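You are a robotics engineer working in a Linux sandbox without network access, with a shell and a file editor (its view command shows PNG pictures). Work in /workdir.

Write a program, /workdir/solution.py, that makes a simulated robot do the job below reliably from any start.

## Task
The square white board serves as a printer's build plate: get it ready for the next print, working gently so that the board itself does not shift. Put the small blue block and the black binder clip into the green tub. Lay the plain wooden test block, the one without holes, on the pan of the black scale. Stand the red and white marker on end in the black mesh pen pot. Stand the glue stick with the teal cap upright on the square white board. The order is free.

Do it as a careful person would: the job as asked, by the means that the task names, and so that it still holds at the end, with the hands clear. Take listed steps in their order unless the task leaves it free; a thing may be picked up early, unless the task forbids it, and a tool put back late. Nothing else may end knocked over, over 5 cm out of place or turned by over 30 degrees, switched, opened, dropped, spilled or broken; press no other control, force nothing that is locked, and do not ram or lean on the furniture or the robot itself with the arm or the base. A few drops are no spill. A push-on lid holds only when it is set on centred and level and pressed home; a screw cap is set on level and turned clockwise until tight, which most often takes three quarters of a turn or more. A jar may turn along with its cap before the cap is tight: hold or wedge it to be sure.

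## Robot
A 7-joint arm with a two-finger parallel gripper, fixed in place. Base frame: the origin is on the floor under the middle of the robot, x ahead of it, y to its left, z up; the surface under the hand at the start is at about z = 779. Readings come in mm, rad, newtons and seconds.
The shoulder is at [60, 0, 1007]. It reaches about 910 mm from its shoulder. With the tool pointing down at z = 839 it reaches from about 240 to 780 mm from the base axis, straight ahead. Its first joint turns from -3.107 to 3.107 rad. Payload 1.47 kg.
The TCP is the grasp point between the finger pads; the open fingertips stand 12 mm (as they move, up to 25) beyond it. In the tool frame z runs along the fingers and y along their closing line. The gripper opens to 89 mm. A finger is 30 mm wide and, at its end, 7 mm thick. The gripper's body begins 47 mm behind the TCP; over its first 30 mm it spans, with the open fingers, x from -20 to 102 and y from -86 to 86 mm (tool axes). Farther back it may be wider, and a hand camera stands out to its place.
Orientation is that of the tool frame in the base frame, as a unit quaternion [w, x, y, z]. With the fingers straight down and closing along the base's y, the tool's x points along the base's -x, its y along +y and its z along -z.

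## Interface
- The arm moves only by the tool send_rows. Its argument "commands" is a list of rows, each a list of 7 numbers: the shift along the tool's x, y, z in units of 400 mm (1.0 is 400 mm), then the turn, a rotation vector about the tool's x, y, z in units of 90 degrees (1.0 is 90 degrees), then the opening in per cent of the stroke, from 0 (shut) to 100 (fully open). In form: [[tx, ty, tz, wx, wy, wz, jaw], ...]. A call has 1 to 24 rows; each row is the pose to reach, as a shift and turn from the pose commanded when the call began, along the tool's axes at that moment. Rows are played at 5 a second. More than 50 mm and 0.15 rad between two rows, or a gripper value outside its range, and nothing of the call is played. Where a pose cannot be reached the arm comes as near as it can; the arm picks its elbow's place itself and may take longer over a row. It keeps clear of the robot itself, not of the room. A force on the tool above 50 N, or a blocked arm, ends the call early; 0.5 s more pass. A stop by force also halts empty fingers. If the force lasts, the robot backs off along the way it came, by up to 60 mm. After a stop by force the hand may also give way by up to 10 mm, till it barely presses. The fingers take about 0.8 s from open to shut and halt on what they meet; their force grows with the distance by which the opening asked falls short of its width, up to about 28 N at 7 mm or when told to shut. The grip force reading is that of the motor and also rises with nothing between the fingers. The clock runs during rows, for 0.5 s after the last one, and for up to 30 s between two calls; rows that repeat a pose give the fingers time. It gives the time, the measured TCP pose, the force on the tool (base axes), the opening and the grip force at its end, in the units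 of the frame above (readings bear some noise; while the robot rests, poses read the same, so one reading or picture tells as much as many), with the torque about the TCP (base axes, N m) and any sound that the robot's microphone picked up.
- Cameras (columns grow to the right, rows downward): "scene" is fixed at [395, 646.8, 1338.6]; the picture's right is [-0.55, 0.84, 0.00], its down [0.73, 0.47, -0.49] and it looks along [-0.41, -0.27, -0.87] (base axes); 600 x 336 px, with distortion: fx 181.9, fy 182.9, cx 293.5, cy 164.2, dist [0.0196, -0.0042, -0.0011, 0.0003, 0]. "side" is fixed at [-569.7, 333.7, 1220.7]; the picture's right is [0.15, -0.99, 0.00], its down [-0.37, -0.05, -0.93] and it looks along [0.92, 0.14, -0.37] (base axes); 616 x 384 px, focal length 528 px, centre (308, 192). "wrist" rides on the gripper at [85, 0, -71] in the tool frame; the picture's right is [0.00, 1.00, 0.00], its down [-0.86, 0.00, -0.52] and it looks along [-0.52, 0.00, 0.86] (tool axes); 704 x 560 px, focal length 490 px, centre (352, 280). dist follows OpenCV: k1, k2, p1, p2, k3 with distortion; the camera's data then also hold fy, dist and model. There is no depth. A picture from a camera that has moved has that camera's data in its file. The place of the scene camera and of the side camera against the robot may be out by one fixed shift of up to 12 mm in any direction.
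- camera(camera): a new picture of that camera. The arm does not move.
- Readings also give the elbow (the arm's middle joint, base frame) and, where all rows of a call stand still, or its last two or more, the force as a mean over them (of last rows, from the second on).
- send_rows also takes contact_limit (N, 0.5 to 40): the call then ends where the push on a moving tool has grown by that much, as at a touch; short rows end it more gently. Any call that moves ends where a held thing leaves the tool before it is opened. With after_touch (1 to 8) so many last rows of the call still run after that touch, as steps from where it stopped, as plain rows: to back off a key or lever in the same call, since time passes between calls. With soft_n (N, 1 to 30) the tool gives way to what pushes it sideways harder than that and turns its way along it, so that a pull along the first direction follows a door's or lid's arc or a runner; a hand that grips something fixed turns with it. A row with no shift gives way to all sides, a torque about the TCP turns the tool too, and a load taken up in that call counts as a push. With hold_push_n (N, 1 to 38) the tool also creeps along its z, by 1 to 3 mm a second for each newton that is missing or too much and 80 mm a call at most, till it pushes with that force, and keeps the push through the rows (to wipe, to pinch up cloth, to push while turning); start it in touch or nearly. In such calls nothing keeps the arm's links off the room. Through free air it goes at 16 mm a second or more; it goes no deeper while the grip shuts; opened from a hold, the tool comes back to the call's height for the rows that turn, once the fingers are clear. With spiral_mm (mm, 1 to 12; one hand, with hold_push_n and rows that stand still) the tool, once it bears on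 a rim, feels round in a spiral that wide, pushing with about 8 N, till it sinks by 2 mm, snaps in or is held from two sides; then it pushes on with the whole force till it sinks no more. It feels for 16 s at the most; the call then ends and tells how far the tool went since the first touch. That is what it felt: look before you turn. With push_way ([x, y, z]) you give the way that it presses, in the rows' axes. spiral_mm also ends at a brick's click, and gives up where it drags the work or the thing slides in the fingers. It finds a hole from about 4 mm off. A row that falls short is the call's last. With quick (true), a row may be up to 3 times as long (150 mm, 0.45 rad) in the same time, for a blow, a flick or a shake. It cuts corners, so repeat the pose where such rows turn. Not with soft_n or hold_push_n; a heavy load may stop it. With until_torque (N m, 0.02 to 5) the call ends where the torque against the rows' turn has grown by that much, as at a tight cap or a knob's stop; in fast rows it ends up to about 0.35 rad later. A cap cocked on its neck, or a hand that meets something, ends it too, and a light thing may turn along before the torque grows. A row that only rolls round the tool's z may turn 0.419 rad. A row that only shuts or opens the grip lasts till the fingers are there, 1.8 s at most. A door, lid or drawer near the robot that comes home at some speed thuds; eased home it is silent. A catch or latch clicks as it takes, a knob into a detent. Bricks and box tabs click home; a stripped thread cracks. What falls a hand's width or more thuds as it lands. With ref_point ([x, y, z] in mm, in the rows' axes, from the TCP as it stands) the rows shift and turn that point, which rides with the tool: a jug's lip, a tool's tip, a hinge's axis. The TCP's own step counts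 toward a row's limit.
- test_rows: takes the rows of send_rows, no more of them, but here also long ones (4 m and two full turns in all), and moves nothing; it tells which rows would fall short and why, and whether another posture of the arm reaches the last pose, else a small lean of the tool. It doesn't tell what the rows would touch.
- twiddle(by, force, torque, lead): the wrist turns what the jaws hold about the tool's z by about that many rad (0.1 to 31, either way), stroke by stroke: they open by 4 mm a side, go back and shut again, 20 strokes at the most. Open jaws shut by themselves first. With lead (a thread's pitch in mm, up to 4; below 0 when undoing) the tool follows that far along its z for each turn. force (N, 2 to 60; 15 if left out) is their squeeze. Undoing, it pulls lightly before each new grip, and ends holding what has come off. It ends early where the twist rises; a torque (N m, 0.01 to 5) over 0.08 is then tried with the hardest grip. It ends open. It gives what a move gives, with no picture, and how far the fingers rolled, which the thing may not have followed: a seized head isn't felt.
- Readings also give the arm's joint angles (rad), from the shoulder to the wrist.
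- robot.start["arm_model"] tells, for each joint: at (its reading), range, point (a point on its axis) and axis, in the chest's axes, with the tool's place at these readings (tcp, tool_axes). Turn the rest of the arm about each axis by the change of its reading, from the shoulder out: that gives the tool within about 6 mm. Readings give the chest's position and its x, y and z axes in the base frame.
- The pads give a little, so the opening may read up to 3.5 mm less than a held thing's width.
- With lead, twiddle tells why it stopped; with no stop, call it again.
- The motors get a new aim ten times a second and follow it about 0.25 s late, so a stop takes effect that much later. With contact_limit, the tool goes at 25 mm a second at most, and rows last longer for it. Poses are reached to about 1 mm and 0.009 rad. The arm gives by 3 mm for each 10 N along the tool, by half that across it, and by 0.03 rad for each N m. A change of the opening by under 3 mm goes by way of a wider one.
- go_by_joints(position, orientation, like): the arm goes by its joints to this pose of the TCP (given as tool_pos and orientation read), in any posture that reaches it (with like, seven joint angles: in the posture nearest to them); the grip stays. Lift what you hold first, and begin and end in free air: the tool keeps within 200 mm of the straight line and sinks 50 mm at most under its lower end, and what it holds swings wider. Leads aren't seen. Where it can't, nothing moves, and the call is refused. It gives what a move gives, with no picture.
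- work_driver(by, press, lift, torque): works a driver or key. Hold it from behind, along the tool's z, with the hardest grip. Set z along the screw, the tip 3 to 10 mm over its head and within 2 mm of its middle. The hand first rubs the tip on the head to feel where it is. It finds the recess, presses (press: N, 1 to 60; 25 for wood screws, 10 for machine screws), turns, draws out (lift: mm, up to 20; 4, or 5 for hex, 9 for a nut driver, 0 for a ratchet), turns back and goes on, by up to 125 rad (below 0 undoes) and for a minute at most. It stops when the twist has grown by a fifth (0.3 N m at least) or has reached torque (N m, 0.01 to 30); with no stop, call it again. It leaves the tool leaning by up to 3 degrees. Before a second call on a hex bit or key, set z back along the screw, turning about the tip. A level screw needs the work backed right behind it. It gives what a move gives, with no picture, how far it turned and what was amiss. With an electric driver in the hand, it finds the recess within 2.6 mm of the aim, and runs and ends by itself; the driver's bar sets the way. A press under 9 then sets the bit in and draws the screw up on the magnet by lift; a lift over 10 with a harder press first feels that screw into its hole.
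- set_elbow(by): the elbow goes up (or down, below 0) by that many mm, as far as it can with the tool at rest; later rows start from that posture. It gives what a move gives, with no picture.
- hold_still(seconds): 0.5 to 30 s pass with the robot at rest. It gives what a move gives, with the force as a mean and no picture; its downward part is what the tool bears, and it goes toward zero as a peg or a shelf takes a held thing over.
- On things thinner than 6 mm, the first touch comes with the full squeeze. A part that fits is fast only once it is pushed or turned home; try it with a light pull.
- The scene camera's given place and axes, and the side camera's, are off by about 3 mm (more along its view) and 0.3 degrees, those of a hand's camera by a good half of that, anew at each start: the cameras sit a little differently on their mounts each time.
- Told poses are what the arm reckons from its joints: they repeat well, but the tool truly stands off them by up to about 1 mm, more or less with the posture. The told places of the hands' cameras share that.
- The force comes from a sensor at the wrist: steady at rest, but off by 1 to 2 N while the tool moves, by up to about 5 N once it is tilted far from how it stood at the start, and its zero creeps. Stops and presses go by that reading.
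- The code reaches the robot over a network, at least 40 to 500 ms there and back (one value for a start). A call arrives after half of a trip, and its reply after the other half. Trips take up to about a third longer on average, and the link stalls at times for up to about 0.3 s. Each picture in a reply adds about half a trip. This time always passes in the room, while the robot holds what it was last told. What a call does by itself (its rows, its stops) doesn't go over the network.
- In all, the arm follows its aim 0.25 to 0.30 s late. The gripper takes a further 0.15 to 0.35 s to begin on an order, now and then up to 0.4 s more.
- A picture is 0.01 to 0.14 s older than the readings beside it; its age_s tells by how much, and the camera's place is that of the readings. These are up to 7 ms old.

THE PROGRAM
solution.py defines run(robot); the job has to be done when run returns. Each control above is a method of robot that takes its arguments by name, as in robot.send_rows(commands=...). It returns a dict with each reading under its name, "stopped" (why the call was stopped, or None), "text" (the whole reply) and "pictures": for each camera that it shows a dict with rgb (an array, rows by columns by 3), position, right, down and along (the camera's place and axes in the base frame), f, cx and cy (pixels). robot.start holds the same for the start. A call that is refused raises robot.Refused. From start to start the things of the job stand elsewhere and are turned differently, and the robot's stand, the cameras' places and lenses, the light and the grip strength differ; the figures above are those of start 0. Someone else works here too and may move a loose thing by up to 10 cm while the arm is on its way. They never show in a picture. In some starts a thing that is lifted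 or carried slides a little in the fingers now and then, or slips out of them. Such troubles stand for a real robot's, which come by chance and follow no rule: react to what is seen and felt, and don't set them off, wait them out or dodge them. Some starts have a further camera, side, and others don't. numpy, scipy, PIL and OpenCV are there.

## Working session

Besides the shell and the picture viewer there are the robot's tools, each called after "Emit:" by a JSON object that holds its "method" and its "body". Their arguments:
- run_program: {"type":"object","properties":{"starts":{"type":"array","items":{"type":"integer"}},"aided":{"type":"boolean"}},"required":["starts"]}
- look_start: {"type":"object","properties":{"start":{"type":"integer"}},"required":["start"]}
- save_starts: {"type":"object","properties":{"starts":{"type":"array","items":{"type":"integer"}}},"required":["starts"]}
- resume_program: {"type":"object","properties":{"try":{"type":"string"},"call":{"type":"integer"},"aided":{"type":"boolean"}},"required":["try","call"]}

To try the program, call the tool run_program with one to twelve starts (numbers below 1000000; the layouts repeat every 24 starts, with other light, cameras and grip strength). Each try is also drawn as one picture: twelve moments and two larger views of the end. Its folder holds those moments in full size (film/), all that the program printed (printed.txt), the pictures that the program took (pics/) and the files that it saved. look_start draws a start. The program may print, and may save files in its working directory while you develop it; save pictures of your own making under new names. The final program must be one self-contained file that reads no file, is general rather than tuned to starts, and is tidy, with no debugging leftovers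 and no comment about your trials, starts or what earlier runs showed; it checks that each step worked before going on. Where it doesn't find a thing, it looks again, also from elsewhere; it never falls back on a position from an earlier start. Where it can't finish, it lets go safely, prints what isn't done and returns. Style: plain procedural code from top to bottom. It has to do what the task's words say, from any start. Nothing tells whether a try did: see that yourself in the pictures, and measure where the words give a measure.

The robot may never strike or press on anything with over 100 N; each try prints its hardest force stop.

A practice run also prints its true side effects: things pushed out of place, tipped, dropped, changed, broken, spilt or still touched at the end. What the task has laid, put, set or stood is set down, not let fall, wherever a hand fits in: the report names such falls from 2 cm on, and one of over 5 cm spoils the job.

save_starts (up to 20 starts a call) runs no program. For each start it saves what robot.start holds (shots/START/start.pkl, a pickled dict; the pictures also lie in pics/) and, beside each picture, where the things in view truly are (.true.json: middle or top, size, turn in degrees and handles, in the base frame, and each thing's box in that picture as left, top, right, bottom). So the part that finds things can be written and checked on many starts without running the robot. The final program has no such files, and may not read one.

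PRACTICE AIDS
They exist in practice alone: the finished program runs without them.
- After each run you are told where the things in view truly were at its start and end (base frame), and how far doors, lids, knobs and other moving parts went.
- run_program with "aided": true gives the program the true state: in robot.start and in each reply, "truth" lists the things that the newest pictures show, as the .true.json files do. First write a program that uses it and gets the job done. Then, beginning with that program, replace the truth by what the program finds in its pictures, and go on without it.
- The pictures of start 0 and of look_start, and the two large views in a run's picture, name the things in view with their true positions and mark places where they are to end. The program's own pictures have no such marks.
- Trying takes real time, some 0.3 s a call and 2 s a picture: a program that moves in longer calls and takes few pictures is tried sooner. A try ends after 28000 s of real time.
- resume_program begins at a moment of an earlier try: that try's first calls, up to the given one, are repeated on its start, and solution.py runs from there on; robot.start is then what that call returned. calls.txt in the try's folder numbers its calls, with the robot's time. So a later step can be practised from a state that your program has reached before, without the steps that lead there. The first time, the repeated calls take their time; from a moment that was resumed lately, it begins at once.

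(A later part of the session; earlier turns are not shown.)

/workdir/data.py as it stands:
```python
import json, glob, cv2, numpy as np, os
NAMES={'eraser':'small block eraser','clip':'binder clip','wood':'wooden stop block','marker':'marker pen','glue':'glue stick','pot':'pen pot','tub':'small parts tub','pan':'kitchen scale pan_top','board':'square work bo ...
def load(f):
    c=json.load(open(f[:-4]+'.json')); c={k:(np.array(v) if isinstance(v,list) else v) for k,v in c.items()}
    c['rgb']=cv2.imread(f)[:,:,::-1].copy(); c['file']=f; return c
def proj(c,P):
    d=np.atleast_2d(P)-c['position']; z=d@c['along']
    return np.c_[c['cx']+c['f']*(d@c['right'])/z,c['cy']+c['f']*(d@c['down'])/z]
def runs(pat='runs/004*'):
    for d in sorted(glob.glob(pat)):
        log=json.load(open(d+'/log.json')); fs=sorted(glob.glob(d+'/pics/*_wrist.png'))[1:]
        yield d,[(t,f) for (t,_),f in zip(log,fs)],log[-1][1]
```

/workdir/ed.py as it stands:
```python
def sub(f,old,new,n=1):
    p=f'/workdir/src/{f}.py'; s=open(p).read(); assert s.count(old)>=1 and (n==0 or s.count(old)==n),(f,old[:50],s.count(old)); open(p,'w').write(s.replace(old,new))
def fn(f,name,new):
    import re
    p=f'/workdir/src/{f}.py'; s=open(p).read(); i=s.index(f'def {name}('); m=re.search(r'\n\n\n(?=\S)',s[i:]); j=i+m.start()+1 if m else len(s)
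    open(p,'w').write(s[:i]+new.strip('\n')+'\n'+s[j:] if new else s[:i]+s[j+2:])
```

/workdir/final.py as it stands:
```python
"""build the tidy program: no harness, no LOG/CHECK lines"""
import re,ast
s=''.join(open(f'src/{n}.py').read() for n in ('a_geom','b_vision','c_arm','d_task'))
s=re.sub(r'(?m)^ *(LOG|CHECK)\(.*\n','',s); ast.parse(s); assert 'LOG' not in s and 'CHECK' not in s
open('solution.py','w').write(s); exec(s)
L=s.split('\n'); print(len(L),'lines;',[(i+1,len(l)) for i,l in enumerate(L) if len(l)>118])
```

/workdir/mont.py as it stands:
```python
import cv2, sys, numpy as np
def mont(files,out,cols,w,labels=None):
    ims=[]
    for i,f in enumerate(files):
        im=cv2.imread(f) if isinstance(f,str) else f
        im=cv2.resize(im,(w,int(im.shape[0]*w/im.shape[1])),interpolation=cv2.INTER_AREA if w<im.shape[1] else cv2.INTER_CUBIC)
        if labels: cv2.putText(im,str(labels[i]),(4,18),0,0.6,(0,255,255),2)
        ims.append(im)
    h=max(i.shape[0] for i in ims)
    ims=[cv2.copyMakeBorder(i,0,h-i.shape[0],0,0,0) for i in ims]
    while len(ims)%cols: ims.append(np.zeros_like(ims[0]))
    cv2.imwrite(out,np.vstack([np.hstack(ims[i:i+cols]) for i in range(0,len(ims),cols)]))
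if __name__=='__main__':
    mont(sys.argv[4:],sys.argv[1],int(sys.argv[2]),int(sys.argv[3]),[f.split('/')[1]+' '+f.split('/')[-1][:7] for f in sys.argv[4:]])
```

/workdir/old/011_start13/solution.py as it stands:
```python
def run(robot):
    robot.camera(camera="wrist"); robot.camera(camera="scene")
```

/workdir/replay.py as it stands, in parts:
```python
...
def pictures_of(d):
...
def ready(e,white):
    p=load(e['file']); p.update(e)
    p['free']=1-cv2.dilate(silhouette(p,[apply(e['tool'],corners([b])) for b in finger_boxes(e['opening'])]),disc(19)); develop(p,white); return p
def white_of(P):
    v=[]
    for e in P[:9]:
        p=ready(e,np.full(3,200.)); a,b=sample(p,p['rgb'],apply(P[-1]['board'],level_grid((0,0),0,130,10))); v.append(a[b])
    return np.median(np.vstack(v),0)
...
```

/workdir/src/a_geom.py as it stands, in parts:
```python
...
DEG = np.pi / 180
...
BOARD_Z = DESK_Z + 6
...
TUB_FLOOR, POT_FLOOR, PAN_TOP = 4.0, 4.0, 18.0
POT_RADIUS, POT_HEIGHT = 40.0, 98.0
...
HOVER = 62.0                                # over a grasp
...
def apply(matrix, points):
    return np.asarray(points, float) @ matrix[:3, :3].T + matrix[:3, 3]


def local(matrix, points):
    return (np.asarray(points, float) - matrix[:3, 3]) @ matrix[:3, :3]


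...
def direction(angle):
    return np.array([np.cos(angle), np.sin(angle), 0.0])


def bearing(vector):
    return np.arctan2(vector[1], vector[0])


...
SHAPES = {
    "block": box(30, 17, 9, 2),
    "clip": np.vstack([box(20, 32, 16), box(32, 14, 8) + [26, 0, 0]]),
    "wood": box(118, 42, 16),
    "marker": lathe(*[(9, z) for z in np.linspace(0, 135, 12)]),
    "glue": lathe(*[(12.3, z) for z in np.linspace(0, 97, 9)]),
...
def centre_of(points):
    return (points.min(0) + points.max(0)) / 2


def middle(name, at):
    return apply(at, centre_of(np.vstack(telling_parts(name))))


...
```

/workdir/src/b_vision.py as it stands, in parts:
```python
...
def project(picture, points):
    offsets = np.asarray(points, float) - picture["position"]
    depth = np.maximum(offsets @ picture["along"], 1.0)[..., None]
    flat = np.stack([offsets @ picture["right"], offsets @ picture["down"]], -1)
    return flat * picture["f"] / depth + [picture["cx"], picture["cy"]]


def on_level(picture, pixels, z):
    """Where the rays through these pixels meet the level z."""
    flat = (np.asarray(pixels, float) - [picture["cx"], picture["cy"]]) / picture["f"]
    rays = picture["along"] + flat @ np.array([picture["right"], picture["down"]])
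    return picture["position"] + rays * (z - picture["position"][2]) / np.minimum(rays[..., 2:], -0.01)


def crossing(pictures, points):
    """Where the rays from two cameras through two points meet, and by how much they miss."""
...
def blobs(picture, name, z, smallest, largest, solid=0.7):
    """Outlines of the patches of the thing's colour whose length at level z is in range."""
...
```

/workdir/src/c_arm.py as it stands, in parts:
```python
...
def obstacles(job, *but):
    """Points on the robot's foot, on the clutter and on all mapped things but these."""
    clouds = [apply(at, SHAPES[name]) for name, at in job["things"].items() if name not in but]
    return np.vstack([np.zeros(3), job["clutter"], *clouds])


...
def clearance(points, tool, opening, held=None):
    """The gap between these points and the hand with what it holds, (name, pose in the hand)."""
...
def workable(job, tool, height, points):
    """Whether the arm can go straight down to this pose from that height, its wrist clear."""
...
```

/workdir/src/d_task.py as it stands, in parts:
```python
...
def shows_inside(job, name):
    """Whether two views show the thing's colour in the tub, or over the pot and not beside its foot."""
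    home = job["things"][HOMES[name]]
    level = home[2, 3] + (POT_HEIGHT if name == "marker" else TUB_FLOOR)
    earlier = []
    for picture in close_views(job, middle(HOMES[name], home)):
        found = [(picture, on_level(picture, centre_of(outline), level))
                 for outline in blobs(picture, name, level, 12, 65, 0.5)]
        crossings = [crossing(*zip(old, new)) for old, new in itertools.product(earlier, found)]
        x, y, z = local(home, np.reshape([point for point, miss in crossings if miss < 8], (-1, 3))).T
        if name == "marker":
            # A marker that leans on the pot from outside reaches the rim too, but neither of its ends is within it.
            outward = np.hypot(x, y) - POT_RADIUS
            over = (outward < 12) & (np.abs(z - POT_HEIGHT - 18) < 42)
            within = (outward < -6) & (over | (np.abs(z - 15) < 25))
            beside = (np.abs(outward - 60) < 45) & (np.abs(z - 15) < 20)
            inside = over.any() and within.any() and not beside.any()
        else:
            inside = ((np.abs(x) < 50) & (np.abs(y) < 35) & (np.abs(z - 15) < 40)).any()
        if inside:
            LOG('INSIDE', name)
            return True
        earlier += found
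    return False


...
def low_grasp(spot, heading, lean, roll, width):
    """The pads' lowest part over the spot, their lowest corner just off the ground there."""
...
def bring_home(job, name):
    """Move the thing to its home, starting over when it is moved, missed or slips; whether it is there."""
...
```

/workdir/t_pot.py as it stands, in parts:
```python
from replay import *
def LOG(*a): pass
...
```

```bash
cd /workdir && sed -i 's/^from replay import \*/exec(open("replay.py").read())/' t_pot.py && python t_pot.py
```

```text
213 2 True | 214 2 True | 215 2 True | 216 2 True | 217 2 True | 218 2 False | 219 2 True | 220 2 True | 221 2 True | 222 2 True | 223 2 True | 224 2 True | 
..010_start13 60 70 False | .................017_start16 295 0 False | ....017_start204 7 90 False | ..........019_start0 12 73 True | 
```

```bash
cd /workdir && cat > t_pot2.py <<'EOF'
exec(open("replay.py").read())
from mont import mont
def aimed(p,pot): return np.abs(project(p,middle('pot',pot))-[352,280]).max()<25 and 1100<p['position'][2]<1150
P=pictures_of('runs/017_start204'); W=white_of(P)
E=[e for e in P if 'pot' in e['true'] and aimed({k:np.array(v) for k,v in json.load(open(e['file'][:-4]+'.json')).items()},e['true']['pot'])][-6:]
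print([e['k'] for e in E]); Q=[ready(e,W) for e in E[-4:]]; pot=E[-1]['true']['pot']; ims=[]; F=[]
for p in Q:
    im=np.uint8(255*(p['rgb'][...,::-1]/255)**.75).copy(); B=blobs(p,'marker',877,12,65,.5)
    for o in B: cv2.polylines(im,[np.int32(o)],True,(0,255,0),1)
    F.append([(p,on_level(p,centre_of(o),877)) for o in B]); ims.append(im[160:400,232:472])
for a,b in itertools.combinations(range(4),2): print(a,b,[(local(pot,c).round().tolist(),round(m)) for c,m in (crossing(*zip(o,n)) for o in F[a] for n in F[b])])
mont(ims,'v/a.jpg',4,330,['']*4)
EOF
python t_pot2.py
```

```text
[88, 89, 90, 91, 92, 93]
0 1 []
0 2 []
0 3 [([-3.0, 7.0, 116.0], 0), ([-3.0, 7.0, 116.0], 0), ([-3.0, 7.0, 115.0], 1), ([-3.0, 7.0, 115.0], 1)]
1 2 []
1 3 []
2 3 []
```

View /workdir/v/a.jpg

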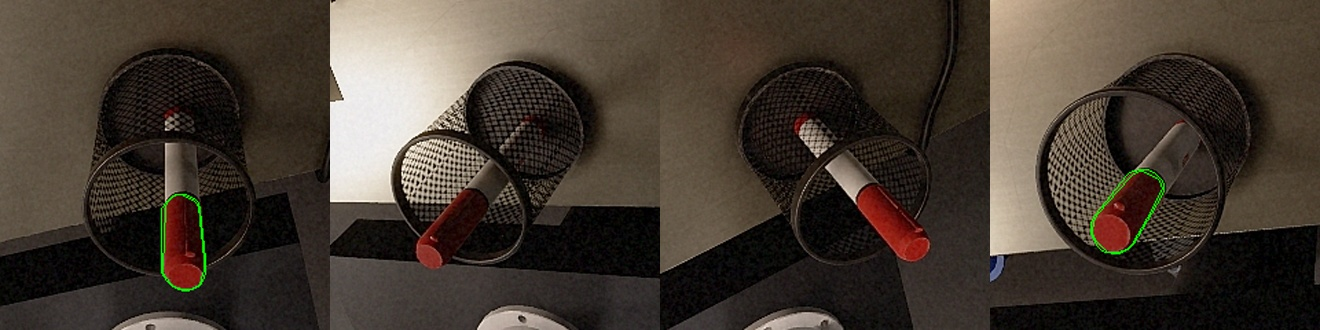

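```bash
cd /workdir && python - <<'EOF'
from ed import *
sub('d_task','''    level = home[2, 3] + (POT_HEIGHT if name == "marker" else TUB_FLOOR)
    earlier = []
''','''    height, longest = (POT_HEIGHT, 95) if name == "marker" else (TUB_FLOOR, 65)
    level, earlier = home[2, 3] + height, []
''')
sub('d_task','blobs(picture, name, level, 12, 65, 0.5)','blobs(picture, name, level, 12, longest, 0.5)')
EOF
python t_pot.py; cat build.sh; cat > src/z_swing.py <<'EOF'


_pick_up = pick_up; _sw = []
def pick_up(job, name, plan):
    if name == "marker" and not _sw:
        at = job["things"][name]; c = apply(at, centre_of(SHAPES[name])); heading = bearing(plan["grasp"][:, 0])
        first = 30 if int(abs(c[0])) % 2 else 20
        for deg in (first, 20, 14):
            lean = np.arcsin(plan["grasp"][2, 0]) - deg * DEG
            new = low_grasp(np.r_[c[:2], BOARD_Z] + 48.5 * direction(heading), heading, lean, 0, 17)
            if workable(job, new, HOVER, obstacles(job, name)) and clearance(obstacles(job, name), new, 40) > 8:
                LOG("INJECT swing", deg); _sw.append(deg)
                return _pick_up(job, name, dict(plan, grasp=new))
    return _pick_up(job, name, plan)
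_is_home = is_home
def is_home(job, name):
    return name != "marker" or _is_home(job, name)
def work_through(job):
    bring_home(job, "marker")
EOF
bash build.sh src/z_swing.py
```

```text
213 2 True | 214 2 True | 215 2 True | 216 2 True | 217 2 True | 218 2 False | 219 2 True | 220 2 True | 221 2 True | 222 2 True | 223 2 True | 224 2 True | 
..010_start13 60 70 False | .................017_start16 295 0 False | ...............019_start0 12 73 True | cd /workdir && cat src/{a_geom,b_vision,c_arm,d_task,z_harness}.py $@ > solution.py && python -c "exec(open('solution.py').read())"
```

Emit:
{"method": "run_program", "body": {"starts": [218,223,213,219,215], "aided": true}}

```text
start 218: the program ran to its end; ended at 191 s after 108 calls; force stops 0; side effects: none; picture: runs/028_start218/film.png
truly, at the start (base frame, mm): small block eraser middle [520.0, 240.0, 789.0], turned -90.0 degrees; small parts tub middle [434.0, 468.0, 787.0], turned 112.0 degrees; binder clip middle [563.0, 88.0, 793.0], turned 83.0 degrees; wooden stop block middle [680.0, 210.0, 793.0], turned -90.0 degrees; kitchen scale pan top [698.0, 440.0, 778.0], turned -90.0 degrees; marker pen middle [634.0, 36.0, 794.0], turned -179.0 degrees; pen pot top [426.0, -105.0, 783.0], turned 83.0 degrees; glue stick middle [705.0, -47.0, 827.0], turned 39.0 degrees; square work board middle [612.0, 149.0, 782.0], turned -89.0 degrees; steel ruler middle [403.0, 179.0, 780.0], turned -90.0 degrees; kitchen scale tare button middle [594.0, 385.0, 779.0], slid to -0.0 (shut 0.0, open 2.0); sticky note middle [600.0, 148.0, 785.0], turned -84.0 degrees
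truly, at the end (base frame, mm): small block eraser middle [520.0, 240.0, 789.0], turned -90.0 degrees; small parts tub middle [434.0, 468.0, 787.0], turned 112.0 degrees; binder clip middle [563.0, 88.0, 793.0], turned 83.0 degrees; wooden stop block middle [680.0, 210.0, 793.0], turned -90.0 degrees; kitchen scale pan top [698.0, 440.0, 778.0], turned -90.0 degrees; marker pen middle [425.0, -112.0, 850.0], turned 79.0 degrees; pen pot top [426.0, -105.0, 783.0], turned 83.0 degrees; glue stick middle [705.0, -47.0, 827.0], turned 39.0 degrees; square work board middle [612.0, 149.0, 782.0], turned -89.0 degrees; pen pot middle [426.0, -105.0, 828.0], turned 83.0 degrees; thick cable connector middle [584.0, -224.0, 788.0], turned 27.0 degrees; thick black cable middle [383.0, -231.0, 753.0]; thin lead connector middle [601.0, -321.0, 784.0], turned 30.0 degrees; thin black lead middle [373.0, -353.0, 727.0]; plastic film roll middle [501.0, -501.0, 790.0]; grey lead connector middle [754.0, -308.0, 786.0], turned -153.0 degrees
truly, parts that move: kitchen scale tare button slides from 0 (shut) to 2 (open) mm: -0 at the start, -0 to -0 on the way, -0 at the end

start 223: the program ran to its end; ended at 168 s after 110 calls; force stops 0; side effects: none; picture: runs/028_start223/film.png
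truly, at the start (base frame, mm): small block eraser middle [198.0, 537.0, 789.0], turned -45.0 degrees; small parts tub middle [-9.0, 631.0, 787.0], turned -92.0 degrees; binder clip middle [363.0, 376.0, 793.0], turned 140.0 degrees; wooden stop block middle [332.0, 629.0, 793.0], turned -45.0 degrees; kitchen scale pan top [182.0, 805.0, 778.0], turned -45.0 degrees; marker pen middle [432.0, 506.0, 794.0], turned 101.0 degrees; pen pot top [420.0, 252.0, 783.0], turned 161.0 degrees; glue stick middle [317.0, 209.0, 827.0], turned -58.0 degrees; square work board middle [327.0, 538.0, 782.0], turned -44.0 degrees; steel ruler middle [158.0, 412.0, 780.0], turned -44.0 degrees; pen pot middle [420.0, 252.0, 828.0], turned 161.0 degrees; sticky note middle [319.0, 529.0, 785.0], turned -39.0 degrees; thick black cable middle [434.0, 108.0, 753.0]
truly, at the end (base frame, mm): small block eraser middle [198.0, 537.0, 789.0], turned -45.0 degrees; small parts tub middle [-9.0, 631.0, 787.0], turned -92.0 degrees; binder clip middle [363.0, 376.0, 793.0], turned 140.0 degrees; wooden stop block middle [332.0, 629.0, 793.0], turned -45.0 degrees; kitchen scale pan top [182.0, 805.0, 778.0], turned -45.0 degrees; marker pen middle [412.0, 256.0, 850.0], turned -32.0 degrees; pen pot top [420.0, 252.0, 783.0], turned 161.0 degrees; glue stick middle [317.0, 209.0, 827.0], turned -58.0 degrees; square work board middle [327.0, 538.0, 782.0], turned -44.0 degrees; pen pot middle [420.0, 252.0, 828.0], turned 161.0 degrees; thick cable connector middle [571.0, 255.0, 788.0], turned 72.0 degrees; thick black cable middle [434.0, 108.0, 753.0]; thin lead connector middle [652.0, 199.0, 784.0], turned 75.0 degrees; thin black lead middle [513.0, 14.0, 727.0]; plastic film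 roll middle [708.0, 0.0, 790.0]
truly, parts that move: kitchen scale tare button slides from 0 (shut) to 2 (open) mm: -0 at the start, -0 to -0 on the way, -0 at the end

start 213: the program ran to its end; ended at 196 s after 148 calls; force stops 0; side effects: none; picture: runs/028_start213/film.png
truly, at the start (base frame, mm): small block eraser middle [198.0, 537.0, 789.0], turned -45.0 degrees; small parts tub middle [-9.0, 600.0, 787.0], turned -104.0 degrees; binder clip middle [225.0, 609.0, 793.0], turned -139.0 degrees; wooden stop block middle [332.0, 629.0, 793.0], turned -45.0 degrees; kitchen scale pan top [182.0, 805.0, 778.0], turned -45.0 degrees; marker pen middle [312.0, 424.0, 794.0], turned -165.0 degrees; pen pot top [392.0, 305.0, 783.0], turned 145.0 degrees; glue stick middle [470.0, 223.0, 827.0], turned -155.0 degrees; square work board middle [327.0, 538.0, 782.0], turned -44.0 degrees; pen pot middle [392.0, 305.0, 828.0], turned 145.0 degrees; steel ruler middle [158.0, 412.0, 780.0], turned -44.0 degrees; sticky note middle [319.0, 529.0, 785.0], turned -39.0 degrees; kitchen scale tare button middle [148.0, 692.0, 779.0], slid to -0.0 (shut 0.0, open 2.0)
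truly, at the end (base frame, mm): small block eraser middle [198.0, 537.0, 789.0], turned -45.0 degrees; small parts tub middle [-9.0, 600.0, 787.0], turned -104.0 degrees; binder clip middle [225.0, 609.0, 793.0], turned -139.0 degrees; wooden stop block middle [332.0, 629.0, 793.0], turned -45.0 degrees; kitchen scale pan top [182.0, 805.0, 778.0], turned -45.0 degrees; marker pen middle [388.0, 310.0, 850.0], turned -38.0 degrees; pen pot top [392.0, 305.0, 783.0], turned 145.0 degrees; glue stick middle [470.0, 223.0, 827.0], turned -155.0 degrees; square work board middle [327.0, 538.0, 782.0], turned -44.0 degrees; pen pot middle [392.0, 305.0, 828.0], turned 145.0 degrees; thick cable connector middle [571.0, 255.0, 788.0], turned 72.0 degrees; thick black cable middle [434.0, 108.0, 753.0]; thin lead connector middle [652.0, 199.0, 784.0], turned 75.0 degrees; thin black lead middle [513.0, 14.0, 727.0]; grey lead connector middle [751.0, 316.0, 786.0], turned -108.0 degrees; sticky note middle [319.0, 529.0, 785.0], turned -39.0 degrees
truly, parts that move: kitchen scale tare button slides from 0 (shut) to 2 (open) mm: -0 at the start, -0 to -0 on the way, -0 at the end

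start 219: the program ran to its end; ended at 184 s after 121 calls; force stops 0; side effects: none; picture: runs/028_start219/film.png
truly, at the start (base frame, mm): small block eraser middle [198.0, 537.0, 789.0], turned -45.0 degrees; small parts tub middle [-15.0, 603.0, 787.0], turned -178.0 degrees; binder clip middle [424.0, 544.0, 793.0], turned 68.0 degrees; wooden stop block middle [332.0, 629.0, 793.0], turned -45.0 degrees; kitchen scale pan top [182.0, 805.0, 778.0], turned -45.0 degrees; marker pen middle [337.0, 406.0, 794.0], turned -140.0 degrees; pen pot top [506.0, 395.0, 783.0], turned 125.0 degrees; glue stick middle [517.0, 282.0, 827.0], turned 135.0 degrees; square work board middle [327.0, 538.0, 782.0], turned -44.0 degrees; pen pot middle [506.0, 395.0, 828.0], turned 125.0 degrees; sticky note middle [320.0, 529.0, 785.0], turned -39.0 degrees; thick cable connector middle [571.0, 255.0, 788.0], turned 72.0 degrees; steel ruler middle [158.0, 412.0, 780.0], turned -45.0 degrees; thick black cable middle [434.0, 108.0, 753.0]; unsharpened pencil middle [543.0, 655.0, 820.0], turned -126.0 degrees; thin lead connector middle [652.0, 198.0, 784.0], turned 75.0 degrees
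truly, at the end (base frame, mm): small block eraser middle [198.0, 537.0, 789.0], turned -45.0 degrees; small parts tub middle [-15.0, 603.0, 787.0], turned -178.0 degrees; binder clip middle [424.0, 544.0, 793.0], turned 68.0 degrees; wooden stop block middle [332.0, 629.0, 793.0], turned -45.0 degrees; kitchen scale pan top [182.0, 805.0, 778.0], turned -45.0 degrees; marker pen middle [500.0, 395.0, 850.0], turned 97.0 degrees; pen pot top [506.0, 395.0, 783.0], turned 125.0 degrees; glue stick middle [517.0, 282.0, 827.0], turned 135.0 degrees; square work board middle [327.0, 538.0, 782.0], turned -44.0 degrees; pen pot middle [506.0, 395.0, 828.0], turned 125.0 degrees; thick cable connector middle [571.0, 255.0, 788.0], turned 72.0 degrees; thin lead connector middle [652.0, 198.0, 784.0], turned 75.0 degrees; grey lead connector middle [751.0, 315.0, 786.0], turned -108.0 degrees; thick black cable middle [434.0, 108.0, 753.0]; short grey lead middle [797.0, 435.0, 783.0]; grey lead coupling middle [832.0, 311.0, 786.0], turned -86.0 degrees
truly, parts that move: sharpener rotor turns from 0 (shut) to 360 (open) degrees: -0 at the start, -0 to -0 on the way, -0 at the end; kitchen scale tare button slides from 0 (shut) to 2 (open) mm: -0 at the start, -0 to -0 on the way, -0 at the end

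start 215: the program ran to its end; ended at 207 s after 129 calls; force stops 0; side effects: none; picture: runs/028_start215/film.png
truly, at the start (base frame, mm): small block eraser middle [233.0, 573.0, 789.0], turned -45.0 degrees; small parts tub middle [69.0, 642.0, 787.0], turned 61.0 degrees; binder clip middle [467.0, 588.0, 793.0], turned -77.0 degrees; wooden stop block middle [367.0, 665.0, 793.0], turned -45.0 degrees; kitchen scale pan top [217.0, 840.0, 778.0], turned -45.0 degrees; marker pen middle [368.0, 473.0, 794.0], turned 53.0 degrees; pen pot top [385.0, 305.0, 783.0], turned -117.0 degrees; glue stick middle [658.0, 379.0, 827.0], turned -44.0 degrees; square work board middle [362.0, 573.0, 782.0], turned -44.0 degrees; steel ruler middle [194.0, 447.0, 780.0], turned -44.0 degrees; sticky note middle [355.0, 564.0, 785.0], turned -39.0 degrees; kitchen scale tare button middle [183.0, 728.0, 779.0], slid to -0.0 (shut 0.0, open 2.0); pen pot middle [385.0, 305.0, 828.0], turned -117.0 degrees
truly, at the end (base frame, mm): small block eraser middle [233.0, 573.0, 789.0], turned -45.0 degrees; small parts tub middle [69.0, 642.0, 787.0], turned 61.0 degrees; binder clip middle [467.0, 588.0, 793.0], turned -77.0 degrees; wooden stop block middle [367.0, 665.0, 793.0], turned -45.0 degrees; kitchen scale pan top [217.0, 840.0, 778.0], turned -45.0 degrees; marker pen middle [377.0, 309.0, 850.0], turned -153.0 degrees; pen pot top [385.0, 305.0, 783.0], turned -117.0 degrees; glue stick middle [658.0, 379.0, 827.0], turned -44.0 degrees; square work board middle [362.0, 573.0, 782.0], turned -44.0 degrees; pen pot middle [385.0, 305.0, 828.0], turned -117.0 degrees; thick cable connector middle [607.0, 291.0, 788.0], turned 72.0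 degrees; thick black cable middle [470.0, 144.0, 753.0]; thin lead connector middle [687.0, 234.0, 784.0], turned 75.0 degrees; thin black lead middle [548.0, 50.0, 727.0]; steel ruler middle [194.0, 447.0, 780.0], turned -44.0 degrees; sticky note middle [355.0, 564.0, 785.0], turned -39.0 degrees
truly, parts that move: kitchen scale tare button slides from 0 (shut) to 2 (open) mm: -0 at the start, -0 to -0 on the way, -0 at the end
```

```bash
cd /workdir && for d in runs/028_*; do echo $d $(grep -E "INJECT|swing|SWUNG|SLIP|set down|NOT|BLOCK|GONE" $d/log.txt | tr '\n' ';'); done; rm -rf src_v4; cp -r src src_v4; python final.py; python unused.py
```

```text
runs/028_start213 INJECT swing 30;SLIP marker;NOT CARRIED marker;swing 2.0 160.51;swing 2.0 177.13;set down marker 1.34;
runs/028_start215 INJECT swing 14;GONE marker 0.01;swing -0.0 148.09;swing 2.0 173.95;set down marker 0.49;
runs/028_start218 swing 6.0 178.95;swing 8.0 187.48;set down marker 0.19;
runs/028_start219 GONE marker -0.0;INJECT swing 20;SWUNG 22.0 99.57;swing 0.0 103.48;set down marker -5.42;
runs/028_start223 INJECT swing 20;SWUNG 22.0 75.52;swing -2.0 114.74;set down marker -2.62;
1376 lines; []
```

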